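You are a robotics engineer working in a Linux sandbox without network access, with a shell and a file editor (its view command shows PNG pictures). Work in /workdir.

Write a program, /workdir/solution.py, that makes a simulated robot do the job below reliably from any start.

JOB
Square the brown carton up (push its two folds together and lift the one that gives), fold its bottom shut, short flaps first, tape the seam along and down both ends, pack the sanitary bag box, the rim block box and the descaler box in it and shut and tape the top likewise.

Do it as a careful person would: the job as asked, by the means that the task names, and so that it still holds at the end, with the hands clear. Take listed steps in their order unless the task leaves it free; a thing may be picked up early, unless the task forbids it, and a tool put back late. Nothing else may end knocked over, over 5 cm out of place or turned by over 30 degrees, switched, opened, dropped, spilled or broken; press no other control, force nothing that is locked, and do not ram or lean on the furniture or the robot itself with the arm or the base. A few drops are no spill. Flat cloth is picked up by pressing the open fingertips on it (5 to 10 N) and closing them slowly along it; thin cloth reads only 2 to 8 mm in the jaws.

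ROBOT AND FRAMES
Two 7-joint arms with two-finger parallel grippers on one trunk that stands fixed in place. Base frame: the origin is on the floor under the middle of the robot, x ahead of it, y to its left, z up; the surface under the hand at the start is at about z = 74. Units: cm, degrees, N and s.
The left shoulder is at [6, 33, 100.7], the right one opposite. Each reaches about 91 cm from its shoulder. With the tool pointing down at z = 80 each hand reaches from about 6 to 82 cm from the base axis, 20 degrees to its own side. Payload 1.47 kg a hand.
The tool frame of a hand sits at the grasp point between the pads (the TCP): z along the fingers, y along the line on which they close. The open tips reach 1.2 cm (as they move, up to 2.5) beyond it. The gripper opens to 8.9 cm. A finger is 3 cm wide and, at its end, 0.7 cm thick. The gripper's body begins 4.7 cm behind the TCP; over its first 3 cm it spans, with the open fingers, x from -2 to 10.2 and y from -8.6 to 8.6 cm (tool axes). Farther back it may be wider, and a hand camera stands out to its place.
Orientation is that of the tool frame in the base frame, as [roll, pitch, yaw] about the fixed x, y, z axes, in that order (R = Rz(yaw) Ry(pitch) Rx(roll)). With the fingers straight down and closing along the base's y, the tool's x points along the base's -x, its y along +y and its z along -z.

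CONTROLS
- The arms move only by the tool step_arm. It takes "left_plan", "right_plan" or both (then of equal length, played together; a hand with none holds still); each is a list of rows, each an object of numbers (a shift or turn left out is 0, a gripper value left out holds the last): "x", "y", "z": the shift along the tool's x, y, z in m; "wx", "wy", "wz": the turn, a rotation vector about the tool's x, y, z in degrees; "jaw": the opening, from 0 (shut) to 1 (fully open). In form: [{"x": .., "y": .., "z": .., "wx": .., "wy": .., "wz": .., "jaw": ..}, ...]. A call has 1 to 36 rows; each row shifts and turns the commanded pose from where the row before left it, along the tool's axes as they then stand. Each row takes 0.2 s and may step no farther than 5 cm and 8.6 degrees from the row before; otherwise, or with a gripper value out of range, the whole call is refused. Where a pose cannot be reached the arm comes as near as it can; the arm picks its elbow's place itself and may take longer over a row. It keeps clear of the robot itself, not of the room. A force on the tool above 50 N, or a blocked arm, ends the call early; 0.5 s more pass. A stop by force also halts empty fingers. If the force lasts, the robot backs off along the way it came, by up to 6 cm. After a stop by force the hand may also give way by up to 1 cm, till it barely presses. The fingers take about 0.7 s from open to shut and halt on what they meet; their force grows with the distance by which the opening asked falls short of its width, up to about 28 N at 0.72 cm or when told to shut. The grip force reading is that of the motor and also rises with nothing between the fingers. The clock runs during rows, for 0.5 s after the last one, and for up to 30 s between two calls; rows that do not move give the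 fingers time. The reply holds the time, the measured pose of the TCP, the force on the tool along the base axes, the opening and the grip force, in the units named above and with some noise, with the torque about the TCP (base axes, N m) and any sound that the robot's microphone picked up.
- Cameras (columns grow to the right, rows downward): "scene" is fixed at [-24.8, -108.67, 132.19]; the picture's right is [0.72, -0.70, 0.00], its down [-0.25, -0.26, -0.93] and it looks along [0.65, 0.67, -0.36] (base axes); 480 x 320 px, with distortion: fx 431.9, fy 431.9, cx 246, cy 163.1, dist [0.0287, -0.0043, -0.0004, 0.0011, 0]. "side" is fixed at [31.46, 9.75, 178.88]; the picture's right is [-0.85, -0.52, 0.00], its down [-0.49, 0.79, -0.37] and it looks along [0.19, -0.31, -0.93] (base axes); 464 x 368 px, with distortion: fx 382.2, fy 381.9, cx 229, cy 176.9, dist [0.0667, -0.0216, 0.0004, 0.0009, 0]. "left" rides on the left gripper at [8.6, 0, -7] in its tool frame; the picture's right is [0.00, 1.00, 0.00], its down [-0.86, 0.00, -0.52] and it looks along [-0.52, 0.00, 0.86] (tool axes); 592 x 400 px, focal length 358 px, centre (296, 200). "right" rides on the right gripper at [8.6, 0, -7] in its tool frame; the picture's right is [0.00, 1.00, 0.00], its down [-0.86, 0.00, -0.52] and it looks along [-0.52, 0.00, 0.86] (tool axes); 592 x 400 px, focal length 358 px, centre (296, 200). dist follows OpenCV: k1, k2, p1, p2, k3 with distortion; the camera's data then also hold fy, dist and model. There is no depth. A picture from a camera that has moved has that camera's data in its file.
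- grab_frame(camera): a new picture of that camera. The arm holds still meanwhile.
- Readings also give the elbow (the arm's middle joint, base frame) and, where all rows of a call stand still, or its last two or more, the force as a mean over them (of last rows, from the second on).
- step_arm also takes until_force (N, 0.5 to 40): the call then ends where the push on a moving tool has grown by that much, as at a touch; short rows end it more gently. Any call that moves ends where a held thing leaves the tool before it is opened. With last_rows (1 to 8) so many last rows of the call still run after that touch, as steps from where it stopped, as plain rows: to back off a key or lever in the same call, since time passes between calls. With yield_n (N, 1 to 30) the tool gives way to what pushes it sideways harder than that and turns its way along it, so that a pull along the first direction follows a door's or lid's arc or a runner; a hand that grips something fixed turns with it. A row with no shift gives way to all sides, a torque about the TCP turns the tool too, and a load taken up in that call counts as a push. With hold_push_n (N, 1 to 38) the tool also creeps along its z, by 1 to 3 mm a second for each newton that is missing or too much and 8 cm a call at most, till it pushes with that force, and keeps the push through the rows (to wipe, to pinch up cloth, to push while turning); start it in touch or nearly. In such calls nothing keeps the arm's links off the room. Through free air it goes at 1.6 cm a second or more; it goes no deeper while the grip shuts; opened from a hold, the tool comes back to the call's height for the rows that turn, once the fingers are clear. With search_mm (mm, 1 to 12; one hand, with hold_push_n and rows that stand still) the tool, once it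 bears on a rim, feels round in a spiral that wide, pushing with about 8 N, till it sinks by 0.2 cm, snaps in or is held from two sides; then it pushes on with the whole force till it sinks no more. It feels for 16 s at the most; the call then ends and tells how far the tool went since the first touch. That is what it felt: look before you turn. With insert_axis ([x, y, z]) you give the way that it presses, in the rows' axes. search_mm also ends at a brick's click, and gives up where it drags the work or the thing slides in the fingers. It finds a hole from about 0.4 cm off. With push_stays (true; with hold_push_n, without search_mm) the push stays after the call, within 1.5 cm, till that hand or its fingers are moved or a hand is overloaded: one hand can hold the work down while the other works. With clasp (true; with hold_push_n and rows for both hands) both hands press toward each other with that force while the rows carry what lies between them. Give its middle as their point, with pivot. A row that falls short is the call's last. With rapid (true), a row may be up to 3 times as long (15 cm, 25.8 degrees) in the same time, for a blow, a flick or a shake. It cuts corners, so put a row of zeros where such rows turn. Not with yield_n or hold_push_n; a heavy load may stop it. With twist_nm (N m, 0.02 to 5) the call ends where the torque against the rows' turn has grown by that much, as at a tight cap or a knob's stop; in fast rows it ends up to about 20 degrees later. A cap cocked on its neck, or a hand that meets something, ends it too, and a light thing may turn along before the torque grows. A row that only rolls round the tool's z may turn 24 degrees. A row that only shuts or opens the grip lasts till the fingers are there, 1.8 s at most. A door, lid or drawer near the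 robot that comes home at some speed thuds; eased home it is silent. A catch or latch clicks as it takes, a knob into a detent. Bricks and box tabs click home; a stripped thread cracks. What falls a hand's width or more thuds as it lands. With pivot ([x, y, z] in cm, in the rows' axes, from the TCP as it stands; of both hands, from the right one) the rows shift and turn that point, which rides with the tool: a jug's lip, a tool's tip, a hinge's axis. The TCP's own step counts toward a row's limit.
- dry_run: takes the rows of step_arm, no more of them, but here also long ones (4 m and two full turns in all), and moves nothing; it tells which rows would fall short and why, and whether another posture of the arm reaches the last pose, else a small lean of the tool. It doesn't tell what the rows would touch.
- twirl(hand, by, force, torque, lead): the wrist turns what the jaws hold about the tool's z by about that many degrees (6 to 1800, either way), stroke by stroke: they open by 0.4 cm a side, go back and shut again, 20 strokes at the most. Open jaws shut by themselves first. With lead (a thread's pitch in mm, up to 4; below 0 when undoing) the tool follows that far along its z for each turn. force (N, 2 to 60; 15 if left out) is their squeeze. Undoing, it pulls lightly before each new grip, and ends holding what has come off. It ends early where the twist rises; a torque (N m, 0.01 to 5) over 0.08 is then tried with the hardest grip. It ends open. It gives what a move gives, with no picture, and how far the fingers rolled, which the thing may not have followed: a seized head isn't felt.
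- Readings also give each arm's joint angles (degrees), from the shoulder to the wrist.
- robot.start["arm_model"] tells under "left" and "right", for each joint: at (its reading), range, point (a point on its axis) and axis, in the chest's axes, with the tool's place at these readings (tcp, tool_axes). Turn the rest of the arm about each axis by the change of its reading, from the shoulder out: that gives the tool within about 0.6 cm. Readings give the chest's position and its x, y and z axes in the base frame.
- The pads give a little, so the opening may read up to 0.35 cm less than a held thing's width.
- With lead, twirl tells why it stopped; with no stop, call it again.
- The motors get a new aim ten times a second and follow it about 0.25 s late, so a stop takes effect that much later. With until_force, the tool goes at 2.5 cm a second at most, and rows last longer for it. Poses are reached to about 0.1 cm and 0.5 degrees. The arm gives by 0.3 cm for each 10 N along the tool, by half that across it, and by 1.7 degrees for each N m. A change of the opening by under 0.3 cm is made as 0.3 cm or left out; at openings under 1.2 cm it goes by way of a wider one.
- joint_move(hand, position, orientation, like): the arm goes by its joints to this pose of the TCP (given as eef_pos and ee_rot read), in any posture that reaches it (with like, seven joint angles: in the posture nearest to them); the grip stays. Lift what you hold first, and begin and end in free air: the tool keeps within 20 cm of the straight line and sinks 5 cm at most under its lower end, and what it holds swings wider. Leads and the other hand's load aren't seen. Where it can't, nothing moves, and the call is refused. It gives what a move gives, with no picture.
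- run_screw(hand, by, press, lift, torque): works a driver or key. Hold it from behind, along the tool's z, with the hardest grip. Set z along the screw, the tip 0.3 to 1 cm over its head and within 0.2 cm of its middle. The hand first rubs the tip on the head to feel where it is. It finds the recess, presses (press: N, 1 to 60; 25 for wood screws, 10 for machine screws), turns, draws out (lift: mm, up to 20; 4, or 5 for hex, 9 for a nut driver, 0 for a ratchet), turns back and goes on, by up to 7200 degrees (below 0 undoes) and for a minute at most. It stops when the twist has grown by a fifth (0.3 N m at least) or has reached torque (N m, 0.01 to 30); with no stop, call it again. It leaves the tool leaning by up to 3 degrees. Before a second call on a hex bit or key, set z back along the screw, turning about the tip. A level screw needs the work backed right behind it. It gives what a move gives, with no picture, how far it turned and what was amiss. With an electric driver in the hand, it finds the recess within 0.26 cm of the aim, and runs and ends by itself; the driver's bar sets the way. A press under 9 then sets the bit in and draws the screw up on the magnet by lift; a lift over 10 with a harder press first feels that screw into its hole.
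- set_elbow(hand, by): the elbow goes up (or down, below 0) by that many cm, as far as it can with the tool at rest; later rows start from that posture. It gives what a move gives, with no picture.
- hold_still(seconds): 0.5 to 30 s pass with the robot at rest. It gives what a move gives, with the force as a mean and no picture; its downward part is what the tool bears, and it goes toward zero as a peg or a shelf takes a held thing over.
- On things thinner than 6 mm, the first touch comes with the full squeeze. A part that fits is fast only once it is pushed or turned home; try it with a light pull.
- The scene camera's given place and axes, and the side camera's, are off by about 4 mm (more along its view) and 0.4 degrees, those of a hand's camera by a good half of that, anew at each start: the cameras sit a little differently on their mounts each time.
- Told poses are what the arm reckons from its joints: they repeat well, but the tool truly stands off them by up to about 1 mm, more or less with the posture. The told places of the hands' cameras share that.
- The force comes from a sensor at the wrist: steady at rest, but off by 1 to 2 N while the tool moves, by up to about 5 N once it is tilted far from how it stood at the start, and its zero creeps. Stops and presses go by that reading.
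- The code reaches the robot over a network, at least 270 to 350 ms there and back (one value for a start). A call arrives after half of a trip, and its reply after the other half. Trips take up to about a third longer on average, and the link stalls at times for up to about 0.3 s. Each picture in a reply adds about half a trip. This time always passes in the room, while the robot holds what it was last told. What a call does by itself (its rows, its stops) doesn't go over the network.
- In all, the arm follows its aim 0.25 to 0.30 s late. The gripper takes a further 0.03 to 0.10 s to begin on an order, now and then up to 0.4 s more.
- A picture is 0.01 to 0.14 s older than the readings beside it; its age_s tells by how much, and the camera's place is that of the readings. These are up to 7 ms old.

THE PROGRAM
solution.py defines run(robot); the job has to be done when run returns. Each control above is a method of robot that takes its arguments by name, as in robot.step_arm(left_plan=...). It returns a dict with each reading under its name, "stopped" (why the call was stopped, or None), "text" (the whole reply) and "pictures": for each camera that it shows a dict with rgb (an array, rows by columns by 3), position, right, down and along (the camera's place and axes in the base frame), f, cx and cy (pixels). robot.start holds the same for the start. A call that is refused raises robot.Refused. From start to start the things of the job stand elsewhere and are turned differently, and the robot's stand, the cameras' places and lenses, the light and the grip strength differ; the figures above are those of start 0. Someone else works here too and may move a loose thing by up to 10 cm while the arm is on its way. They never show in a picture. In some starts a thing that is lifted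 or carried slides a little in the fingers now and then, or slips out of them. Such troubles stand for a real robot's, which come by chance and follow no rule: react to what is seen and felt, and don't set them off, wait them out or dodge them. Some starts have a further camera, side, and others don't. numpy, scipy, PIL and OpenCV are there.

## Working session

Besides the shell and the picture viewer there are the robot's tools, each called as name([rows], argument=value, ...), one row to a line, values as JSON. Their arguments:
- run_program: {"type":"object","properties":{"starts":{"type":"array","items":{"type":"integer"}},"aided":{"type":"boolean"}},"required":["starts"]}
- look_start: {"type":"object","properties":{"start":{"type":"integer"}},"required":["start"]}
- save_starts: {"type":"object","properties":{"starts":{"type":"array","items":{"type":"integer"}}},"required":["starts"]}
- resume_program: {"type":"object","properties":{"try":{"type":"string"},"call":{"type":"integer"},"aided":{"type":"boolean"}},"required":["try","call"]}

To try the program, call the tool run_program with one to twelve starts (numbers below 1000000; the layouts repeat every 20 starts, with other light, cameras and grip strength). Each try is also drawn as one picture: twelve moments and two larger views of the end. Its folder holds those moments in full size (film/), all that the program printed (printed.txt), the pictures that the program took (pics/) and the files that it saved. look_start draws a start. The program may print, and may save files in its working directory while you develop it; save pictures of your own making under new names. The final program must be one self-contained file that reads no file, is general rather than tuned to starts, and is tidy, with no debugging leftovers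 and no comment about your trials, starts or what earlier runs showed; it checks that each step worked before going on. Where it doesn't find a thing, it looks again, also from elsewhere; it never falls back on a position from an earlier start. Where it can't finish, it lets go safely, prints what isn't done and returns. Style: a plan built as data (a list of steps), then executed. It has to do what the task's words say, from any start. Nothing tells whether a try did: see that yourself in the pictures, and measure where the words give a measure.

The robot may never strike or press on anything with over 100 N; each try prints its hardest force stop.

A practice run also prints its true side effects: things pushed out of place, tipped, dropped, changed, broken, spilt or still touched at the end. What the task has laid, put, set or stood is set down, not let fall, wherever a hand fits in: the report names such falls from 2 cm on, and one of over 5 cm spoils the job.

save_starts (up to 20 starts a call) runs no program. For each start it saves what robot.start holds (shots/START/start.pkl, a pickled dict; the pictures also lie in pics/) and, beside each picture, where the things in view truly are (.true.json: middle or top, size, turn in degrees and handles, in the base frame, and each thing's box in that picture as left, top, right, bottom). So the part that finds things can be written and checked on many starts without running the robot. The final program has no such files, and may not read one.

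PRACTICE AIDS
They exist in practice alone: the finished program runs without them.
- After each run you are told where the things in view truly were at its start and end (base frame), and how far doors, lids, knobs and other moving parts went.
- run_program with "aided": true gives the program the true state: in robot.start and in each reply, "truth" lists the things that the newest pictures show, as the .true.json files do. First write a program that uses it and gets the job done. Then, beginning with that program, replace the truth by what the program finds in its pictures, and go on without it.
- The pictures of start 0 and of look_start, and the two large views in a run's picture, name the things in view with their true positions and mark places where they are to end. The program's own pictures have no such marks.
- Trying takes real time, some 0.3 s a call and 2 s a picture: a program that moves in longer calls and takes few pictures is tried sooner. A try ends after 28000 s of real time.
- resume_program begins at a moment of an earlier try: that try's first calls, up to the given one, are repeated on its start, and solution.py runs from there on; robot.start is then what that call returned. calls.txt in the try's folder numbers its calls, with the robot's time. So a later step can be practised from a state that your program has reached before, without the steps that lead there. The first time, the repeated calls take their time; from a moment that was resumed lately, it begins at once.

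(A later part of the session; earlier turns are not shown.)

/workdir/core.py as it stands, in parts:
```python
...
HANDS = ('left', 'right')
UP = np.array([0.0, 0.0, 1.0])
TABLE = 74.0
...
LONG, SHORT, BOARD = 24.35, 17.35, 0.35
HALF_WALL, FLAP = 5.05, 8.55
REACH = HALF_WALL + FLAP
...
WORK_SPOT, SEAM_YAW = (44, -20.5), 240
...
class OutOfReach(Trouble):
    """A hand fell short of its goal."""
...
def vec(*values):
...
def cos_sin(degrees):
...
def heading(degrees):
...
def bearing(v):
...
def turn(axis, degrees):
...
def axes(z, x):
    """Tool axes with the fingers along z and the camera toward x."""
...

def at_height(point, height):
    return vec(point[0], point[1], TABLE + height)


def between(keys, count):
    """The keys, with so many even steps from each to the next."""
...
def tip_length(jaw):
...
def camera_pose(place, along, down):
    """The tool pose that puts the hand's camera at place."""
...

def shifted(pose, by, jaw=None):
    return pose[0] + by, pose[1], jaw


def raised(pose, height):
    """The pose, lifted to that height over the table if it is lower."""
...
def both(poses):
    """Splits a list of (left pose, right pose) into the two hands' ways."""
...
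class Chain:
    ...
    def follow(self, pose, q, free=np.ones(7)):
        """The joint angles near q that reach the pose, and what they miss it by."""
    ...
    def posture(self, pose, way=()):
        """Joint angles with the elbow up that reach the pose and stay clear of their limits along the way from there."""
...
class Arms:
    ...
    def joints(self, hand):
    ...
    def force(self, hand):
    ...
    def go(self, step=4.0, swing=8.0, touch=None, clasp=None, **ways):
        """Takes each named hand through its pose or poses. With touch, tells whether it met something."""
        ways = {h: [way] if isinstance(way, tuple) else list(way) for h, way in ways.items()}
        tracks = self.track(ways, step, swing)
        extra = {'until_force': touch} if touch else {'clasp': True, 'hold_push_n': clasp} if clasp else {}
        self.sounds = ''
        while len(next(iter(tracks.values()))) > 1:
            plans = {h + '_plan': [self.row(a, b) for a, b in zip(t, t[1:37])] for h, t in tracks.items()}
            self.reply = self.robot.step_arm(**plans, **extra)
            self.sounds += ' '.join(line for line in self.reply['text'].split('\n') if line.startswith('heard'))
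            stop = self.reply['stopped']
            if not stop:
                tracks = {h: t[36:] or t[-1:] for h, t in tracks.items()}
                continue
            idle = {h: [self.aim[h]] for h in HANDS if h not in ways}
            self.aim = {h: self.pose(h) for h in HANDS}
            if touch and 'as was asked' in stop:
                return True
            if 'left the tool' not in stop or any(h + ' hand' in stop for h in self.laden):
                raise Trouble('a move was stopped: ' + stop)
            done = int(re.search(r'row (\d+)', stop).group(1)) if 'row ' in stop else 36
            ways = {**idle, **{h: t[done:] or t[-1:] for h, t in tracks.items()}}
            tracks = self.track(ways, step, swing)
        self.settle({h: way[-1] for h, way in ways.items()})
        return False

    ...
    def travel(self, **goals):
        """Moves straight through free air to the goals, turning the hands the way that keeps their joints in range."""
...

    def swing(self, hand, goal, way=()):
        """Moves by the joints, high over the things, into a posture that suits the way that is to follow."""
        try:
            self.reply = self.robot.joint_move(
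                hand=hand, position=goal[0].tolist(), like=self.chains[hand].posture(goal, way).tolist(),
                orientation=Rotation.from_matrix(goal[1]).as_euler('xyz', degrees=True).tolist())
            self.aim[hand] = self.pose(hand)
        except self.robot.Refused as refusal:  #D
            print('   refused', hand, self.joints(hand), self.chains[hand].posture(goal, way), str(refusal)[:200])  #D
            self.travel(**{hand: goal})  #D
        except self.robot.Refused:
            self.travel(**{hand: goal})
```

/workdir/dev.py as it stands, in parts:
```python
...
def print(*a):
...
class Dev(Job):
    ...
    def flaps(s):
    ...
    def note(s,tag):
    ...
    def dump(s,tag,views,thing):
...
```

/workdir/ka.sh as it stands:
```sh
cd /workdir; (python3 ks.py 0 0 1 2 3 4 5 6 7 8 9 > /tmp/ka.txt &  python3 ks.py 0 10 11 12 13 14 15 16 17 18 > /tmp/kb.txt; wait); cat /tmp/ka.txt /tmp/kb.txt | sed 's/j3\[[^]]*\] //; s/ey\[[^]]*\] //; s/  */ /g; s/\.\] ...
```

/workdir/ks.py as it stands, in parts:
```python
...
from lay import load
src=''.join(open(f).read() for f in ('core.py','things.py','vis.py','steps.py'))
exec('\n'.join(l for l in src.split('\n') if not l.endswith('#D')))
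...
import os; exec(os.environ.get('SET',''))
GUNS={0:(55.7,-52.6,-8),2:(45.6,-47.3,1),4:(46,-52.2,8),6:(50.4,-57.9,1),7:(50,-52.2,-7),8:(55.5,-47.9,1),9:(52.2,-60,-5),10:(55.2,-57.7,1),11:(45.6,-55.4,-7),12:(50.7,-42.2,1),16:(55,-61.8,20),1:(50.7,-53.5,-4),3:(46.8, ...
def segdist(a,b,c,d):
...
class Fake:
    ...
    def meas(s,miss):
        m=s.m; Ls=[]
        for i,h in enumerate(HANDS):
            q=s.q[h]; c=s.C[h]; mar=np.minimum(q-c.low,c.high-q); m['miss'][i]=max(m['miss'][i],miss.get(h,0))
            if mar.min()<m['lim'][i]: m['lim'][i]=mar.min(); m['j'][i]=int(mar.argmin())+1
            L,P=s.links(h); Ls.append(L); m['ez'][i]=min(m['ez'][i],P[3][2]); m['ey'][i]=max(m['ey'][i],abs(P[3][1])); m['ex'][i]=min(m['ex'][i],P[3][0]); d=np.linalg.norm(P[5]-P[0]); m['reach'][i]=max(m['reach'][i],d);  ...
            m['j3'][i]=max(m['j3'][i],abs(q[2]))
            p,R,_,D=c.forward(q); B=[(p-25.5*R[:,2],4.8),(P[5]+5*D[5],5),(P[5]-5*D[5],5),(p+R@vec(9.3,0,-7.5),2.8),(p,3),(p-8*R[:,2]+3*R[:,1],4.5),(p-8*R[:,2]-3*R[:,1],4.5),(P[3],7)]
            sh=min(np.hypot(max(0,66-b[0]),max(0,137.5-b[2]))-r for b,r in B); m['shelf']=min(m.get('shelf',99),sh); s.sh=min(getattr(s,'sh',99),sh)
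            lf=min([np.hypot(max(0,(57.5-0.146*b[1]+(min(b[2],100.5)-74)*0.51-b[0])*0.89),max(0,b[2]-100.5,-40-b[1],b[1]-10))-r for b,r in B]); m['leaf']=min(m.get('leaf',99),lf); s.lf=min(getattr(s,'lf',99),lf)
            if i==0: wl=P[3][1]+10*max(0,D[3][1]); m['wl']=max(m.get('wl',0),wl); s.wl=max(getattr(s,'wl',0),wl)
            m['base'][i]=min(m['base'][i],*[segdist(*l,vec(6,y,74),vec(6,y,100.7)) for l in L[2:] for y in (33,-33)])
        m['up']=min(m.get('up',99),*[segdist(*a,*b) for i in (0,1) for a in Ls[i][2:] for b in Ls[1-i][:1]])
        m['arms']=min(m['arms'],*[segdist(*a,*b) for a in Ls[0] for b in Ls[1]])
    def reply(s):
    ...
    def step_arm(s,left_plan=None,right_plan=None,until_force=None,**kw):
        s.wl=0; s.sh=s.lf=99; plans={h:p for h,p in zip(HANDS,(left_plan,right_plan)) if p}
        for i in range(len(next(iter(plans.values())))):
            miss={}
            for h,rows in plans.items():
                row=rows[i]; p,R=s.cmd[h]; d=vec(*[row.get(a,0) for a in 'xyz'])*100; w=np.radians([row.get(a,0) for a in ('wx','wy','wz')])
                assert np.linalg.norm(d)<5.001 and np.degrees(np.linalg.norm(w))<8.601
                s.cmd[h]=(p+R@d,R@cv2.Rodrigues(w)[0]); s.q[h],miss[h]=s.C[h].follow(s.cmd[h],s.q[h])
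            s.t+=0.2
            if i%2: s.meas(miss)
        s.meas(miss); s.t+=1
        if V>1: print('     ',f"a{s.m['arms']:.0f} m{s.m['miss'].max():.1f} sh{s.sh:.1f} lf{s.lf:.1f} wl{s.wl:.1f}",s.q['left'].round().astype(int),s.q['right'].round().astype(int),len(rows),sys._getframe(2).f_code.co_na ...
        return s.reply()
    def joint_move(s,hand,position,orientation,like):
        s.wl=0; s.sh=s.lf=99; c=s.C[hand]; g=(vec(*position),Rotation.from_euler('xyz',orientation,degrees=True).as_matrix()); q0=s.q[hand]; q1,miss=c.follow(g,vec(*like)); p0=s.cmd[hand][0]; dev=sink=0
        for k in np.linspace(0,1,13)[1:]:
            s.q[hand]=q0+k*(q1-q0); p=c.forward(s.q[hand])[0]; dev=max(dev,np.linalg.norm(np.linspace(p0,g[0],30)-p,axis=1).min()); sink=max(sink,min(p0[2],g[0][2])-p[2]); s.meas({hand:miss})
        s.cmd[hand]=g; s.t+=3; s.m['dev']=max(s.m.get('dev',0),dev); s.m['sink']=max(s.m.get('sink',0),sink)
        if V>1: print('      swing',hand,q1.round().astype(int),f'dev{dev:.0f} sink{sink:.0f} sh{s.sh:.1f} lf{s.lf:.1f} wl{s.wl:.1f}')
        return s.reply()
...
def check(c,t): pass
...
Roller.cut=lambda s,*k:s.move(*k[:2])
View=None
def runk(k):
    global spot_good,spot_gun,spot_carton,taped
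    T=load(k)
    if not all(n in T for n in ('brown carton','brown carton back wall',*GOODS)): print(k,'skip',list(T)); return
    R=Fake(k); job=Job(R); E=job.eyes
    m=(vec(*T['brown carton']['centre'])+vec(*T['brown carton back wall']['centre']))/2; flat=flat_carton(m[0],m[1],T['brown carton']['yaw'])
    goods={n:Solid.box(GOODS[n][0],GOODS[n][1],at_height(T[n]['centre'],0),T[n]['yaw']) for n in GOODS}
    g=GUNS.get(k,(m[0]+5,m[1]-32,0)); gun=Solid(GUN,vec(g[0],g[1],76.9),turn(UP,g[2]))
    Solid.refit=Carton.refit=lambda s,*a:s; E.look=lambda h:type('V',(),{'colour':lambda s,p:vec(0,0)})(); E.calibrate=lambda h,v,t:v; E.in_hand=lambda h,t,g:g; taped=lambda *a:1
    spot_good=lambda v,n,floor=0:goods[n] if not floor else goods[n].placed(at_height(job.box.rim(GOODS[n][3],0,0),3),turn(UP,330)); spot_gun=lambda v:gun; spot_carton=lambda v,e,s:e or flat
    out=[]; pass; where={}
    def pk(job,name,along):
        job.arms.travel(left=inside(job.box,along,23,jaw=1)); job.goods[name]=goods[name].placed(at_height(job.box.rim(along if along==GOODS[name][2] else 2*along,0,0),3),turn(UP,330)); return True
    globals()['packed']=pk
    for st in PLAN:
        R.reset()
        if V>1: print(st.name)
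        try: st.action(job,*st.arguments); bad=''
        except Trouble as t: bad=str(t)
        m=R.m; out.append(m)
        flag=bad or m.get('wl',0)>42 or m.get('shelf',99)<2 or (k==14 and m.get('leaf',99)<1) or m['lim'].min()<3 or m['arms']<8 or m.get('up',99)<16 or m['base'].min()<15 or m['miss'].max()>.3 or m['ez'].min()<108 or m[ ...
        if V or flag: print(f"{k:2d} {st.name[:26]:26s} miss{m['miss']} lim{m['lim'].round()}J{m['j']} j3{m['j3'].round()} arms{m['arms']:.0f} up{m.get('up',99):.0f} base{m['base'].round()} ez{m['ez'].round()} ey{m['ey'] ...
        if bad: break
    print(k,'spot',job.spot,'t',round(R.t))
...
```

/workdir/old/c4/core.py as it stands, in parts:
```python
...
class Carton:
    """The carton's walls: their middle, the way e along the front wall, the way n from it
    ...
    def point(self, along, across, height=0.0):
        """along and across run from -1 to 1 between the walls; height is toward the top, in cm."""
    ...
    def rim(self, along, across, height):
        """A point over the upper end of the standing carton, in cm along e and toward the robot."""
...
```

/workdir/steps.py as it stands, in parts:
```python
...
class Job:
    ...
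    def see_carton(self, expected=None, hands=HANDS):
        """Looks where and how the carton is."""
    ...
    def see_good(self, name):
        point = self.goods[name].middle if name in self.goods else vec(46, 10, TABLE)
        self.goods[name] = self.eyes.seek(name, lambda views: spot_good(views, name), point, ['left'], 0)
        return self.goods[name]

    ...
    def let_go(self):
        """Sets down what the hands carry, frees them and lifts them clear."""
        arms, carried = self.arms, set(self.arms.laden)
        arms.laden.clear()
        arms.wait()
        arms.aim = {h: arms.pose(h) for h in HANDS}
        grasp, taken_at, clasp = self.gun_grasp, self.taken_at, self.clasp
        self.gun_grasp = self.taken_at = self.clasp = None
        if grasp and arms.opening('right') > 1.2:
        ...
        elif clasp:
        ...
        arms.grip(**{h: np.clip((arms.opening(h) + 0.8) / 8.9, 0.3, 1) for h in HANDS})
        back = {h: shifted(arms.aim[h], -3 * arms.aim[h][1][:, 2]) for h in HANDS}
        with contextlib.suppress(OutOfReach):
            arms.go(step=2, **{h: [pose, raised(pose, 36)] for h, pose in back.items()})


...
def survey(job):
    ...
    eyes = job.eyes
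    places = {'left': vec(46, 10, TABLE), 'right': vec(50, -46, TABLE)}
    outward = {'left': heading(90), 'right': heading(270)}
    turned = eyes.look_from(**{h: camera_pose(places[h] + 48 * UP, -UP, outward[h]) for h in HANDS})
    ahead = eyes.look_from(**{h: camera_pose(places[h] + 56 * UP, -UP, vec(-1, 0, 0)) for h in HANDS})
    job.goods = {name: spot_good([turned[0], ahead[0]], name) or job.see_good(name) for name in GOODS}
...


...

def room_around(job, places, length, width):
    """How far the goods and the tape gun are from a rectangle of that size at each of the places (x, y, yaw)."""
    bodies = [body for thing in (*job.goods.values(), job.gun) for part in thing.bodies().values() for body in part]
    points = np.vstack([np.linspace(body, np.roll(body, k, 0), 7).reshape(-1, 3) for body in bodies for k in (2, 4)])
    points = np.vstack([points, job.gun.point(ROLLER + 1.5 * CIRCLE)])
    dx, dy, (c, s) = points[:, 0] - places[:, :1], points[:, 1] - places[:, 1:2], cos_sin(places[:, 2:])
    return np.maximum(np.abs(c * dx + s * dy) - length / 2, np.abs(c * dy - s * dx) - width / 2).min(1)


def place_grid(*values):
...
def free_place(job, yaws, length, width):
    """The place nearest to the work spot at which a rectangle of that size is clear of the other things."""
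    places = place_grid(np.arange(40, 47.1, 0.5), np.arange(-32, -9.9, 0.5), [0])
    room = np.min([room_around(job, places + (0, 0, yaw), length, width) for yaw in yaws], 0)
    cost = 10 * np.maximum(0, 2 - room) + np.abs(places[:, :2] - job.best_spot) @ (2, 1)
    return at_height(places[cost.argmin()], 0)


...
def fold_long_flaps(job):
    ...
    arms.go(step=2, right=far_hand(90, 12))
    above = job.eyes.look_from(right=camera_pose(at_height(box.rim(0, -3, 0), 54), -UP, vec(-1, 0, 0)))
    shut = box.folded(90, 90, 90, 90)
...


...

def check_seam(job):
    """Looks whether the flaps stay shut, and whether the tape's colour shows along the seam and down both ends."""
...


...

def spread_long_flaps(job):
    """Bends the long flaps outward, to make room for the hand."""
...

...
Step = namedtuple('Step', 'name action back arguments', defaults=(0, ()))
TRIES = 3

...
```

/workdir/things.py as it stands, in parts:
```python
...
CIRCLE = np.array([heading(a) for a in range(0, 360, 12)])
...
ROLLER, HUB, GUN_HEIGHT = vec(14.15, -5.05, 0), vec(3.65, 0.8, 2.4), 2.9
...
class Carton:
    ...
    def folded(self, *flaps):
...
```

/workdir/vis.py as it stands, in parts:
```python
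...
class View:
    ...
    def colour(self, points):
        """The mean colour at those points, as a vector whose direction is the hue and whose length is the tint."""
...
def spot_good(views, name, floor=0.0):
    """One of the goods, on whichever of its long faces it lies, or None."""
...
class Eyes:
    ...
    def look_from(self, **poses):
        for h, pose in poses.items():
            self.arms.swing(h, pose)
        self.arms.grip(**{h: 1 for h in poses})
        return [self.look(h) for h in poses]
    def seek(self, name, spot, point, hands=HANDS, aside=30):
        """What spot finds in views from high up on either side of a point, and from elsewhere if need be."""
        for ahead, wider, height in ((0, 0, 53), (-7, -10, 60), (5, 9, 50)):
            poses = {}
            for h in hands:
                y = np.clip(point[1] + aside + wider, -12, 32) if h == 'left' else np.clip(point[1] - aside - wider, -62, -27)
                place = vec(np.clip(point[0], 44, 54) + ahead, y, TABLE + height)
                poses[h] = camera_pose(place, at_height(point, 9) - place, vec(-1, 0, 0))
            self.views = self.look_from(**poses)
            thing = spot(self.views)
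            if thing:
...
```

```bash
cd /workdir && grep -h "red tape" runs/061_start13/dev.txt runs/061_start15/dev.txt runs/058_start14/dev.txt | awk 'NR==1||/a/' | cut -c1-50 | uniq | awk '{print}' | sed -n '1p;6p;9p' ; python3 - <<'E'
def sub(f,a,b):
    s=open(f).read(); assert s.count(a)==1,(f,a,s.count(a)); open(f,'w').write(s.replace(a,b))
# swing
s=open('core.py').read(); i=s.index("    def swing(self, hand, goal, way=()):")
s=s[:i]+'''    def swing(self, hand, goal, way=()):
        """Moves by the joints, high over the things, into a posture that suits the way that is to follow."""
        try:
            self.reply = self.robot.joint_move(hand=hand, position=goal[0].tolist(), orientation=roll_pitch_yaw(goal[1]),
                                               like=self.chains[hand].posture(goal, way).tolist())
        except self.robot.Refused as refusal:  #D
            print('   refused', hand, self.joints(hand), self.chains[hand].posture(goal, way), str(refusal)[:200])  #D
            self.travel(**{hand: goal})  #D
            return  #D
        except self.robot.Refused:
            self.travel(**{hand: goal})
            return
        self.aim[hand] = self.pose(hand)
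        if self.reply['stopped']:
            raise OutOfReach('a move was stopped: ' + self.reply['stopped'])
'''
s=s.replace('''def at_height(point, height):''','''def roll_pitch_yaw(frame):
    yaw = bearing(frame[:, 0])
    rest = turn(UP, -yaw) @ frame
    return [float(bearing((rest[1, 1], -rest[1, 2]))), float(bearing((rest[0, 0], -rest[2, 0]))), float(yaw)]


def at_height(point, height):''')
s=s.replace('''"""Takes each named hand through its pose or poses. With touch, tells whether it met something."""''','''"""Takes each named hand through its pose or poses. With touch, tells whether it met something;
        with clasp, the hands press toward each other with that force."""''')
open('core.py','w').write(s)
sub('vis.py','''        for h, pose in poses.items():
            self.arms.swing(h, pose)
''','''        """Pictures from those poses, or from as near to them as the hands get."""
        for h, pose in poses.items():
            with contextlib.suppress(OutOfReach):
                self.arms.swing(h, pose)
''')
sub('vis.py','''        """What spot finds in views from high up on either side of a point, and from elsewhere if need be."""
        for ahead, wider, height in ((0, 0, 53), (-7, -10, 60), (5, 9, 50)):
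            poses = {}
            for h in hands:
                y = np.clip(point[1] + aside + wider, -12, 32) if h == 'left' else np.clip(point[1] - aside - wider, -62, -27)
                place = vec(np.clip(point[0], 44, 54) + ahead, y, TABLE + height)
                poses[h] = camera_pose(place, at_height(point, 9) - place, vec(-1, 0, 0))
            self.views = self.look_from(**poses)
''','''        """What spot finds in views from high up on either side of a point, and from elsewhere if need be.
        The left hand stays well ahead, so that its elbow does not stand out to the side."""
        for ahead, wider, height in ((0, 0, 53), (-7, -10, 60), (4, 5, 48)):
            places = {'left': vec(56 + ahead, 4.5 + wider, TABLE + height),
                      'right': vec(np.clip(point[0], 44, 54) + ahead, np.clip(point[1] - aside - wider, -62, -27), TABLE + height)}
            self.views = self.look_from(**{h: aimed(places[h], at_height(point, 9)) for h in hands})
''')
sub('core.py','''def shifted(pose''','''def aimed(place, target):
    """The tool pose that puts the hand's camera at place, facing target, with the hand on the robot's side of it."""
    return camera_pose(place, target - place, vec(-1, 0, 0))


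def shifted(pose''')
sub('steps.py',"lambda views: spot_good(views, name), point, ['left'], 0)","lambda views: spot_good(views, name), point, ['left'])")
sub('steps.py',"""    places = {'left': vec(46, 10, TABLE), 'right': vec(50, -46, TABLE)}""","""    places = {'left': vec(50, 6, TABLE), 'right': vec(50, -46, TABLE)}""")
sub('steps.py',"camera_pose(places[h] + 56 * UP, -UP, vec(-1, 0, 0))","aimed(places[h] + vec(5, 0, 55), places[h] + vec(-3, 2, 0))")
sub('steps.py',"above = job.eyes.look_from(right=camera_pose(at_height(box.rim(0, -3, 0), 54), -UP, vec(-1, 0, 0)))","above = job.eyes.look_from(right=aimed(at_height(box.rim(0, -3, 0), 54), box.rim(0, -3, 0)))")
sub('steps.py',"""        back = {h: shifted(arms.aim[h], -3 * arms.aim[h][1][:, 2]) for h in HANDS}
        with contextlib.suppress(OutOfReach):
            arms.go(step=2, **{h: [pose, raised(pose, 36)] for h, pose in back.items()})
""","""        back = {h: shifted(pose, -3 * pose[1][:, 2]) for h, pose in arms.aim.items() if pose[0][2] < TABLE + 33}
        if back:
            with contextlib.suppress(OutOfReach):
                arms.go(step=2, **{h: [pose, raised(pose, 36)] for h, pose in back.items()})
""")
sub('steps.py','''    """The place nearest to the work spot at which a rectangle of that size is clear of the other things."""
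    places = place_grid(np.arange(40, 47.1, 0.5), np.arange(-32, -9.9, 0.5), [0])
    room = np.min([room_around(job, places + (0, 0, yaw), length, width) for yaw in yaws], 0)
    cost = 10 * np.maximum(0, 2 - room) + np.abs(places[:, :2] - job.best_spot) @ (2, 1)
''','''    """The place nearest to the work spot at which a rectangle of that size is clear of the other things,
    and which leaves the hand room at the goods."""
    places = place_grid(np.arange(40, 47.1, 0.5), np.arange(-32, -9.9, 0.5), [0])
    room = np.min([room_around(job, places + (0, 0, yaw), length, width) for yaw in yaws], 0)
    at_goods = clearance(np.array([good.middle for good in job.goods.values()]), places + (0, 0, SEAM_YAW), 25, 25)
    cost = 10 * np.maximum(0, 2 - room) + 3 * np.maximum(0, 9.5 - at_goods) + np.abs(places[:, :2] - job.best_spot) @ (2, 1)
''')
sub('steps.py','''def room_around(job, places, length, width):
    """How far the goods and the tape gun are from a rectangle of that size at each of the places (x, y, yaw)."""
''','''def clearance(points, places, length, width):
    """How far the points are from a rectangle of that size at each of the places (x, y, yaw)."""
    dx, dy, (c, s) = points[:, 0] - places[:, :1], points[:, 1] - places[:, 1:2], cos_sin(places[:, 2:])
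    return np.maximum(np.abs(c * dx + s * dy) - length / 2, np.abs(c * dy - s * dx) - width / 2).min(1)


def room_around(job, places, length, width):
    """The clearance of the goods and the tape gun."""
''')
sub('steps.py','''    points = np.vstack([points, job.gun.point(ROLLER + 1.5 * CIRCLE)])
    dx, dy, (c, s) = points[:, 0] - places[:, :1], points[:, 1] - places[:, 1:2], cos_sin(places[:, 2:])
    return np.maximum(np.abs(c * dx + s * dy) - length / 2, np.abs(c * dy - s * dx) - width / 2).min(1)
''','''    return clearance(np.vstack([points, job.gun.point(ROLLER + 1.5 * CIRCLE)]), places, length, width)
''')
s=open('steps.py').read()
i=s.index('def check_seam(job):'); j=s.index('def spread_long_flaps(job):')
s=s[:i]+'''def look_at_ends(job, height, hands=HANDS):
    """Pictures of the carton's end walls, around that height over the table."""
    box = job.box
    places = {'left': box.rim(-30, 1, 0), 'right': box.rim(31, -14, 0)}
    return job.eyes.look_from(**{h: aimed(at_height(places[h], height + 29), at_height(box.middle, height)) for h in hands})


def tape_contrast(views, points, across):
    """How much the colour at those points differs from that of the card to both sides of them."""
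    on, beside = (np.array([p + side * t * across for p in points for side in (-1, 1)]) for t in (1, 4.5))
    return max(np.linalg.norm(view.colour(on) - view.colour(beside)) for view in views)


def check_seam(job):
    """Looks whether the flaps stay shut, and whether the tape's colour shows along the seam and down both ends."""
    ends = look_at_ends(job, job.box.rim(0, 0, -7)[2] - TABLE)
    box = job.see_carton(job.box.folded(90, 90, 90, 90))
    check(min(box.flaps[::2]) > 78, 'the flaps do not stay shut')
    job.dump('ends', ends, box)  #D
    stretches = [(ends + job.eyes.views, [box.rim(s + ds, 0, 0.2) for ds in (-1, 0, 1)]) for s in range(-10, 11, 4)]
    stretches += [([view], [box.rim(s * 12.35, 0, -z) for z in (1.5, 2.5, 3.5)]) for view, s in zip(ends, (-1, 1))]
    print('  tape', [round(float(tape_contrast(*stretch, box.near)), 2) for stretch in stretches])  #D
    check(min(tape_contrast(*stretch, box.near) for stretch in stretches) > 0.08,
          'the tape does not run all along the seam and down both ends')


# ---------------------------------------------------------------- turning over and packing

def rolled_by(job):
    """How far the carton is rolled from having its taped end up. Its outline does not tell, but the tape's end does."""
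    box, views = job.box, look_at_ends(job, 7, ['left'])
    middle, contrasts = at_height(box.rim(-12.35, 0, 0), 9.3), {}
    for spin in (0, 90, 180, 270):
        up = turn(box.e, spin) @ UP
        contrasts[spin] = tape_contrast(views, [middle + r * up for r in (6, 7, 8)], np.cross(box.e, up))
    print('  rolled', {k: round(float(v), 2) for k, v in contrasts.items()}); job.dump('roll', views, box)  #D
    return max(contrasts, key=contrasts.get)


def roll_over(job):
    """Clasps the carton by its end walls and rolls it over, rocking on the fingertips as it goes."""
    def hands(x, y, height, yaw, spin, lean, gap=-0.7):
        e, (c, s) = heading(yaw), cos_sin(lean)
        up = turn(e, spin) @ UP
        poses = []
        for out in (-e, e):
            frame = axes(-c * up - s * out, c * out - s * up)
            touch = vec(x, y, TABLE + height) + (LONG / 2 + BOARD / 2 + gap) * out + (0.5 if lean <= 90 else -2.5) * up
            poses.append((touch - frame @ vec(-1.5 if lean <= 90 else 1.5, 0, tip_length(0.8)), frame, 0.8))
        return poses

    def clearing(spin):
        c, s = cos_sin(spin)
        return max((REACH * c if c > 0 else -(HALF_WALL + 0.3) * c) + (SHORT / 2 + 0.2) * s + 1.5, 6 + 8.7 * s)

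    arms, box, level = job.arms, job.box, 260
    x, y, start, spot, rest = *box.middle[:2], box.yaw % 360, job.spot[:2], HALF_WALL + 0.3
    arms.travel(**dict(zip(HANDS, hands(x, y, REACH + 12, start, 0, 35, 4))))
    arms.go(step=3, **both([hands(x, y, REACH, start, 0, 35, gap) for gap in (3, 0.8)]))
    job.clasp = 36
    arms.go(step=0.4, **both([hands(x, y, REACH, start, 0, 35)]))
    job.note('clasped')  #D
    lifting = [(x, y, REACH, start, 0, 35), (x, y, REACH + 1.5, start, 0, 35), (*spot, REACH + 1.5, level, 0, 50)]
    rolling_over = [(*spot, clearing(a), level, a, 50 + a * 68 / 180) for a in np.linspace(5, 180, 36)]
    lowering = [rolling_over[-1], (*spot, rest + 1.5, SEAM_YAW, 180, 126), (*spot, rest - 0.2, SEAM_YAW, 180, 126)]
    for keys in (between(lifting, 5), rolling_over, between(lowering, 5)):
        arms.go(step=2, swing=6, clasp=12, **both([hands(*k) for k in keys]))
        job.note('spin')  #D
    arms.go(step=0.4, **both([hands(*lowering[-1], 0.8)]))
    job.clasp = None
    arms.go(step=3, **both([hands(*spot, rest + lift, SEAM_YAW, 180, 126, 3) for lift in (1, 18)]))
    job.see_carton(Carton('upright', *spot, SEAM_YAW))


def turn_over(job):
    """Stands the carton on its taped bottom."""
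    if rolled_by(job) == 0:
        roll_over(job)
    check(rolled_by(job) == 180, 'the carton is not turned over')
    job.box = Carton('upright', *job.box.middle[:2], job.box.yaw)


'''+s[j:]
s=s.replace('TRIES = 3','TRIES = 5')
open('steps.py','w').write(s)
sub('ks.py',"    globals()['packed']=pk","    globals()['packed']=pk; rb=ROLLED; globals()['rolled_by']=lambda job:(rb(job),0)[1]")
sub('ks.py',"View=None","View=None; ROLLED=rolled_by")
sub('ks.py',"19:(48,-51.3,3)}","19:(48,-51.3,3),13:(50.5,-61.8,0),15:(50.5,-61.8,0)}")
E
python3 -c "
exec(open('core.py').read())
import warnings
e=0
for R in list(Rotation.random(200).as_matrix())+[turn((0,1,0),90)@turn((1,0,0),30),turn((0,1,0),-90)@turn((1,0,0),130)]:
    e=max(e,np.abs(Rotation.from_euler('xyz',roll_pitch_yaw(R),degrees=True).as_matrix()-R).max())
print(e)"; grep -m1 "red tape" runs/061_start13/dev.txt runs/061_start15/dev.txt runs/058_start14/dev.txt
```

```text
  red tape [ 50.5 -62.7  76.9] 1 a0.89 err[0.  0.1
  red tape [ 50.4 -62.8  76.9] 1 a0.86 err[-0.1  0
  red tape [ 47.6 -49.8  76.9] -2 a0.82 err[-0.   
6.661338147750939e-16
runs/061_start13/dev.txt:  red tape [ 50.5 -62.7  76.9] 1 a0.89 err[0.  0.1 0. ] 0.9
runs/061_start15/dev.txt:  red tape [ 50.4 -62.8  76.9] 1 a0.86 err[-0.1  0.1  0. ] 1.0
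runs/058_start14/dev.txt:  red tape [ 47.6 -49.8  76.9] -2 a0.82 err[-0.   0.4  0. ] 0.4
```

```bash
cd /workdir && sed -i 's/13:(50.5,-61.8,0),15:(50.5,-61.8,0)/13:(50.5,-62.7,1),15:(50.4,-62.8,1),14:(47.6,-49.8,-2)/' ks.py && sed -i 's/ez\\\[/XX/' ka.sh && sh ka.sh | sed 's/ez\[[^]]*\] //; s/reach\[[^]]*\] //; s/close\[[^]]*\] //; s/miss\[0 0\] //' | grep -v "^ \?[0-9]* spot \[ 44 -20.5" | cut -c1-140
```

```text
 0 find the things lim[37 35]J[7, 7] arms23 up49 base[37 34] dev4,0 sh8.9 lf9.1 wl42.7 
 0 pack the rim block box lim[30 60]J[4, 4] arms27 up35 base[29 41] dev2,0 sh10.8 lf12.4 wl44.9 
 1 find the things lim[31 40]J[7, 7] arms30 up53 base[38 32] dev7,0 sh10.3 lf14.1 wl42.6 
 1 pack the rim block box lim[20 60]J[4, 4] arms27 up35 base[24 41] dev3,0 sh10.9 lf15.0 wl47.0 
 2 find the things lim[32 36]J[7, 7] arms23 up50 base[32 32] dev5,0 sh8.5 lf17.0 wl52.6 
 2 pack the sanitary bag box lim[52 60]J[4, 4] arms31 up39 base[39 41] dev2,1 sh10.9 lf7.0 wl42.1 
 2 pack the rim block box lim[ 8 60]J[4, 4] arms27 up35 base[17 41] dev4,0 sh10.9 lf14.9 wl52.8 
 2 pack the descaler box lim[21 60]J[4, 4] arms27 up36 base[24 41] dev3,0 sh10.9 lf12.3 wl45.8 
 3 find the things lim[28 25]J[7, 7] arms38 up53 base[36 41] dev11,0 sh8.6 lf14.7 wl43.8 
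 3 pack the rim block box lim[ 7 60]J[4, 4] arms27 up35 base[17 41] dev3,0 sh10.9 lf15.0 wl53.5 
 4 find the things lim[32 37]J[7, 7] arms28 up53 base[35 30] dev4,0 sh10.0 lf17.7 wl43.4 
 4 pack the rim block box lim[ 9 61]J[4, 4] arms27 up34 base[18 41] dev4,0 sh10.9 lf15.8 wl51.7 
 4 pack the descaler box lim[24 61]J[4, 4] arms27 up36 base[26 41] dev3,0 sh10.9 lf14.7 wl46.0 
4 spot [ 43 -20.5 74 ] t 681
 5 find the things lim[30 35]J[7, 7] arms22 up52 base[39 33] dev3,0 sh8.9 lf13.9 wl42.1 
 5 pack the descaler box lim[38 60]J[4, 4] arms27 up37 base[33 41] dev3,0 sh10.9 lf11.1 wl43.5 
 6 stand the carton up lim[31 64]J[6, 4] arms17 up17 base[13 41] dev12,2 sh10.0 lf16.3 wl40.8 
 6 pack the rim block box lim[14 60]J[4, 4] arms27 up35 base[20 41] dev3,0 sh10.9 lf14.9 wl50.0 
 7 find the things lim[28 36]J[7, 7] arms31 up53 base[37 30] dev5,0 sh10.2 lf12.8 wl47.0 
 7 stand the carton up lim[31 60]J[6, 4] arms17 up17 base[14 40] dev13,2 sh9.6 lf16.4 wl40.8 
 7 pack the rim block box lim[19 60]J[4, 4] arms27 up35 base[23 41] dev3,0 sh10.9 lf14.9 wl48.3 
 8 find the things lim[33 34]J[7, 7] arms23 up53 base[34 35] dev3,0 sh8.5 lf9.7 wl51.2 
 8 pack the rim block box lim[36 60]J[4, 4] arms27 up35 base[32 41] dev2,0 sh10.9 lf11.0 wl43.7 
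 8 pack the descaler box lim[52 60]J[4, 4] arms27 up37 base[37 41] dev3,0 sh10.9 lf6.8 wl42.0 
 9 stand the carton up lim[31 67]J[6, 4] arms17 up17 base[14 41] dev12,2 sh10.4 lf16.0 wl40.9 
 9 pack the rim block box lim[22 60]J[4, 4] arms27 up35 base[25 41] dev3,0 sh10.9 lf14.9 wl47.8 
10 stand the carton up lim[31 62]J[6, 4] arms17 up17 base[14 41] dev12,2 sh9.9 lf16.4 wl40.8 
10 pack the rim block box lim[28 60]J[4, 4] arms27 up35 base[28 41] dev2,0 sh10.8 lf13.1 wl45.8 
11 find the things lim[32 36]J[7, 7] arms30 up53 base[37 30] dev5,0 sh10.3 lf17.1 wl42.6 
11 pack the rim block box lim[ 9 60]J[4, 4] arms27 up35 base[18 41] dev3,0 sh10.9 lf14.9 wl52.1 
11 pack the descaler box lim[29 60]J[4, 4] arms27 up37 base[28 41] dev3,0 sh10.9 lf10.3 wl44.9 
12 find the things lim[18 33]J[7, 7] arms22 up53 base[35 36] dev4,0 sh8.1 lf13.9 wl52.7 
12 push the folds together an lim[45 31]J[4, 4] arms32 up50 base[36 29] dev14,13 sh10.9 lf7.9 wl40.7 
12 pack the sanitary bag box lim[61 59]J[4, 4] arms31 up39 base[39 40] dev3,2 sh10.4 lf5.8 wl42.4 
12 pack the rim block box lim[21 59]J[4, 4] arms27 up36 base[24 40] dev3,0 sh10.9 lf14.8 wl45.9 
12 pack the descaler box lim[36 59]J[4, 4] arms27 up37 base[32 40] dev3,0 sh10.9 lf8.2 wl43.7 
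12 spot [ 44 -19.5 74 ] t 682
13 stand the carton up lim[35 73]J[4, 4] arms15 up15 base[11 43] dev7,3 sh10.9 lf16.5 wl41.2 
13 fold the long bottom flaps lim[39 30]J[7, 4] arms6 up18 base[23 29] dev8,4 sh2.5 lf0.8 wl40.7 
13 fold the long top flaps sh lim[14 21]J[7, 7] arms7 up18 base[22 28] dev8,3 sh12.3 lf-2.4 wl40.6 
13 spot [ 44 -24 74] t 683
14 find the things lim[30 36]J[7, 7] arms25 up53 base[35 34] dev4,0 sh9.1 lf15.6 wl49.2 
14 stand the carton up lim[35 60]J[4, 4] arms16 up16 base[15 40] dev7,0 sh10.9 lf18.5 wl40.7 
14 pack the rim block box lim[18 63]J[4, 4] arms26 up27 base[23 41] dev7,0 sh10.9 lf17.1 wl41.0 
14 push the rim block box asi lim[43 63]J[2, 4] arms25 up26 base[26 41] dev0,0 sh21.0 lf14.5 wl16.5 
14 pack the descaler box lim[19 63]J[4, 4] arms21 up24 base[23 41] dev27,0 sh10.0 lf12.8 wl46.7 
14 fold the long top flaps sh lim[11 19]J[7, 7] arms9 up20 base[23 24] dev8,3 sh12.5 lf0.5 wl41.0 
14 spot [ 41.5 -20.5 74 ] t 686
15 stand the carton up lim[35 68]J[5, 4] arms17 up17 base[14 43] dev7,3 sh10.9 lf16.5 wl41.2 
15 square the carton miss[0.5 0 ] lim[20 41]J[4, 4] arms19 up37 base[39 32] dev5,0 sh9.5 lf12.6 wl41.2 
15 fold the long bottom flaps lim[40 31]J[7, 4] arms6 up16 base[22 29] dev8,4 sh2.5 lf0.7 wl40.7 
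15 fold the long top flaps sh lim[15 21]J[7, 7] arms6 up17 base[21 28] dev8,3 sh12.3 lf-3.1 wl40.7 
15 spot [ 44 -25.5 74 ] t 681
16 stand the carton up lim[31 61]J[6, 4] arms18 up18 base[15 41] dev12,2 sh9.9 lf16.4 wl40.8 
16 pack the rim block box lim[29 60]J[4, 4] arms27 up35 base[28 41] dev2,0 sh10.9 lf14.6 wl45.6 
17 find the things lim[38 19]J[7, 7] arms34 up50 base[37 33] dev3,0 sh10.2 lf17.0 wl43.4 
17 pack the rim block box lim[28 60]J[4, 4] arms27 up35 base[28 41] dev3,0 sh10.9 lf15.0 wl45.8 
17 pack the descaler box lim[35 60]J[4, 4] arms27 up37 base[31 41] dev3,0 sh10.9 lf11.4 wl44.0 
18 stand the carton up lim[35 61]J[4, 4] arms17 up17 base[14 41] dev7,2 sh10.9 lf16.5 wl40.8 
18 pack the rim block box lim[20 60]J[4, 4] arms27 up35 base[24 41] dev3,0 sh10.9 lf14.9 wl48.4 
```

```bash
cd /workdir && python3 - <<'E'
s=open('ks.py').read()
s=s.replace("        m['arms']=min(m['arms'],*[segdist(*a,*b) for a in Ls[0] for b in Ls[1]])","        s.ar=min([getattr(s,'ar',(99,))]+[(round(float(segdist(*a,*b)),1),i,j) for i,a in enumerate(Ls[0]) for j,b in enumerate(Ls[1])]); m['arms']=min(m['arms'],s.ar[0])")
s=s.replace("s.wl=0; s.sh","s.ar=(99,); s.wl=0; s.sh").replace("""f"a{s.m['arms']:.0f} m""","""f"a{s.ar} m""").replace("f'dev{dev:.0f} sink","f'a{s.ar} dev{dev:.0f} sink")
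open('ks.py','w').write(s)
E
for k in 15 17; do python3 ks.py 2 $k | sed -n '/^fold the long bottom/,/^take/p' | awk '{$1=$1};1' | sed 's/ m0.0//; s/ wl[0-9.]*//; s/ fold_long_flaps.*//' | cut -c1-120; done;  python3 ks.py 2 15 | sed -n '/^square/,/^fold/p' | awk '{$1=$1};1' | cut -c1-120 | head -8; python3 ks.py 2 13 | sed -n '/^stand/,/^square/p' | awk '{$1=$1};1' | cut -c1-120 | head -8
```

```text
fold the long bottom flaps shut
swing left [ 15 19 0 99 83 103 -119] a(50.1, 4, 2) dev4 sink4 sh12.4 lf10.6
a(26.9, 2, 2) sh15.5 lf6.5 [ 17 25 1 104 82 100 -130] [ -31 -27 14 142 78 72 -110] 12 travel
a(20.9, 2, 2) sh23.0 lf6.1 [ 22 29 3 106 85 93 -135] [ -30 -17 17 149 85 66 -128] 9
a(20.9, 2, 2) sh26.9 lf7.6 [ 22 29 3 106 85 93 -135] [ -30 -17 17 149 85 66 -128] 1
a(20.4, 2, 4) sh26.9 lf7.6 [ 22 29 3 106 85 93 -135] [ -30 -9 18 150 89 63 -137] 7
a(18.5, 4, 4) sh26.6 lf3.2 [ 23 39 3 94 85 92 -88] [ -30 -9 18 150 89 63 -137] 10
a(19.3, 2, 2) sh26.4 lf3.2 [ 23 39 3 94 85 92 -88] [ -38 -29 4 143 68 85 -114] 15
a(30.1, 4, 2) sh26.4 lf1.8 [ 23 42 3 90 85 92 -73] [ -38 -29 4 143 68 85 -114] 4
a(19.7, 4, 2) sh2.5 lf1.8 [ 23 42 3 90 85 92 -73] [-14 22 22 73 1 98 37] 18 travel
a(14.1, 4, 2) sh5.4 lf1.8 [ 23 42 3 90 85 92 -73] [-15 6 24 112 7 74 37] 19
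a(14.1, 4, 2) sh16.2 lf1.8 [ 23 42 3 90 85 92 -73] [-15 6 24 112 7 74 37] 1
a(16.6, 2, 2) sh16.2 lf0.7 [ 17 34 0 89 83 100 -74] [-15 6 24 112 7 74 37] 8
swing left [50 0 0 87 0 93 20] a(13.1, 4, 2) dev8 sink0 sh14.4 lf5.3
swing left [ 74 6 0 104 -76 41 93] a(5.7, 4, 1) dev8 sink1 sh16.2 lf11.2
a(8.7, 4, 1) sh16.2 lf11.2 [ 75 10 -1 110 -87 39 108] [-15 6 24 112 7 74 37] 2
a(10.7, 4, 1) sh16.2 lf11.2 [ 72 27 -4 101 -100 35 122] [-15 6 24 112 7 74 37] 12
a(15.6, 4, 1) sh16.2 lf11.2 [ 72 33 -3 94 -99 35 122] [-15 6 24 112 7 74 37] 8
a(15.7, 4, 2) sh7.2 lf11.9 [ 72 33 -3 94 -99 35 122] [-15 4 24 94 8 94 39] 7
swing right [ 13 -42 0 130 -8 62 15] a(16.4, 4, 2) dev1 sink0 sh8.5 lf17.1
a(17.2, 4, 2) sh18.2 lf26.4 [ 72 33 -3 94 -99 35 122] [ 13 -42 0 130 -8 62 15] 1 look_from
swing right [-53 -23 0 114 45 93 -43] a(15.6, 4, 2) dev3 sink3 sh17.9 lf26.4
a(22.8, 2, 0) sh21.0 lf26.4 [ 72 33 -3 94 -99 35 122] [-53 -23 0 114 45 93 -43] 1 look_from seek
15 fold the long bottom flaps miss[0. 0.] lim[40. 31.]J[7, 4] j3[ 4. 24.] arms6 up16 base[22. 29.] ez[119. 126.] ey[32. 
take the tape gun for the bottom
fold the long bottom flaps shut
swing left [ 9 18 0 101 80 108 -121] a(48.0, 4, 2) dev5 sink4 sh11.8 lf10.3
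a(26.9, 2, 2) sh15.4 lf9.4 [ 11 23 1 107 78 104 -131] [ -23 -29 16 144 83 65 -108] 12 travel
a(20.9, 2, 2) sh22.9 lf8.3 [ 16 26 3 111 81 96 -137] [ -22 -19 19 150 92 59 -126] 9
a(20.9, 2, 2) sh26.7 lf8.3 [ 16 26 3 111 81 96 -137] [ -22 -19 19 150 92 59 -126] 1
a(20.4, 2, 4) sh26.7 lf8.3 [ 16 26 3 111 81 96 -137] [ -22 -10 20 151 98 57 -137] 7
a(18.5, 4, 4) sh26.5 lf3.4 [ 18 36 3 99 82 96 -90] [ -22 -10 20 151 98 57 -137] 10
a(19.3, 2, 2) sh26.4 lf3.4 [ 18 36 3 99 82 96 -90] [ -30 -34 6 147 72 78 -110] 15
a(30.1, 4, 2) sh26.4 lf1.9 [ 18 39 2 96 82 96 -75] [ -30 -34 6 147 72 78 -110] 4
a(19.7, 4, 2) sh2.5 lf1.9 [ 18 39 2 96 82 96 -75] [-9 23 22 72 1 98 42] 18 travel
a(14.1, 4, 2) sh5.4 lf1.9 [ 18 39 2 96 82 96 -75] [ -9 8 25 110 7 73 43] 19
a(14.1, 4, 2) sh16.2 lf1.9 [ 18 39 2 96 82 96 -75] [ -9 8 25 110 7 73 43] 1
a(16.6, 2, 2) sh16.2 lf2.5 [ 12 32 0 93 80 104 -76] [ -9 8 25 110 7 73 43] 8
swing left [45 -8 0 95 0 93 15] a(12.9, 4, 2) dev7 sink0 sh14.1 lf4.9
swing left [ 72 -3 0 115 -78 39 95] a(8.2, 4, 1) dev8 sink0 sh16.2 lf10.5
a(10.2, 4, 1) sh16.2 lf10.5 [ 72 1 0 120 -90 38 110] [ -9 8 25 110 7 73 43] 2
a(11.8, 4, 1) sh16.2 lf10.5 [ 69 19 -2 112 -107 35 128] [ -9 8 25 110 7 73 43] 12
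a(15.5, 4, 1) sh16.2 lf10.5 [ 69 25 -2 106 -107 35 128] [ -9 8 25 110 7 73 43] 8
a(15.7, 4, 2) sh7.2 lf11.2 [ 69 25 -2 106 -107 35 128] [-10 6 25 91 8 94 45] 7
swing right [ 23 -39 0 128 -13 63 26] a(16.3, 4, 2) dev0 sink0 sh8.6 lf16.7
a(17.2, 4, 2) sh18.2 lf25.7 [ 69 25 -2 106 -107 35 128] [ 23 -39 0 128 -13 63 26] 1 look_from
swing right [-48 -30 0 121 45 90 -38] a(15.5, 4, 2) dev4 sink3 sh18.0 lf25.7
a(25.0, 2, 0) sh21.0 lf25.7 [ 69 25 -2 106 -107 35 128] [-48 -30 0 121 45 90 -38] 1 look_from seek
17 fold the long bottom flaps miss[0. 0.] lim[38. 28.]J[7, 4] j3[ 3. 25.] arms8 up20 base[25. 28.] ez[120. 126.] ey[32. 
take the tape gun for the bottom
square the carton
a(20.5, 4, 2) m0.0 sh12.8 lf24.1 wl39.6 [47 24 11 69 -4 87 20] [-53 -34 31 126 17 85 9] 12 travel square_up
a(20.5, 4, 2) m0.0 sh22.7 lf21.8 wl26.4 [46 22 11 84 -4 74 20] [-52 -34 34 138 19 73 8] 4 square_up runk
a(20.5, 4, 2) m0.0 sh24.2 lf21.8 wl26.4 [46 22 11 84 -4 74 20] [-52 -34 34 138 19 73 8] 1 square_up runk
a(18.9, 2, 4) m0.0 sh23.8 lf19.7 wl26.4 [54 22 0 82 0 76 98] [-35 -30 20 137 10 72 -63] 36 square_up runk
a(19.9, 2, 4) m0.0 sh14.9 lf13.0 wl26.1 [43 40 8 54 -5 86 20] [-48 -38 34 138 21 76 4] 21 square_up runk
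a(24.4, 2, 2) m0.0 sh15.3 lf12.6 wl23.5 [43 40 8 56 -5 84 20] [-48 -38 34 140 21 74 4] 3 square_up runk
a(24.4, 2, 2) m0.0 sh15.5 lf12.6 wl23.5 [43 40 8 56 -5 84 20] [-48 -38 34 140 21 74 4] 1 square_up runk
stand the carton up
swing left [ 45 -11 35 144 -120 46 63] a(17.3, 4, 0) dev7 sink0 sh14.0 lf21.7 wl40.9
a(15.1, 4, 0) m0.0 sh21.0 lf34.1 wl29.2 [ 51 30 36 129 -132 74 66] [-57 -16 0 108 44 96 -46] 7 stand_up runk
a(16.0, 4, 0) m0.0 sh21.0 lf30.1 wl17.8 [ 49 37 32 118 -138 69 63] [-57 -16 0 108 44 96 -46] 5 stand_up runk
a(18.0, 4, 0) m0.0 sh21.0 lf30.1 wl17.3 [ 49 37 32 118 -138 69 63] [-57 -16 0 108 44 96 -46] 1 stand_up runk
a(15.7, 4, 0) m0.0 sh15.1 lf16.5 wl31.3 [ 7 52 66 70 -16 59 -30] [-57 -16 0 108 44 96 -46] 30 stand_up runk
a(31.7, 4, 2) m0.0 sh16.9 lf16.9 wl30.5 [ 4 46 64 83 -23 45 -30] [-57 -16 0 108 44 96 -46] 4 stand_up runk
a(31.7, 4, 2) m0.0 sh19.0 lf17.3 wl30.5 [ 4 46 64 83 -23 45 -30] [-57 -16 0 108 44 96 -46] 1 stand_up runk
```

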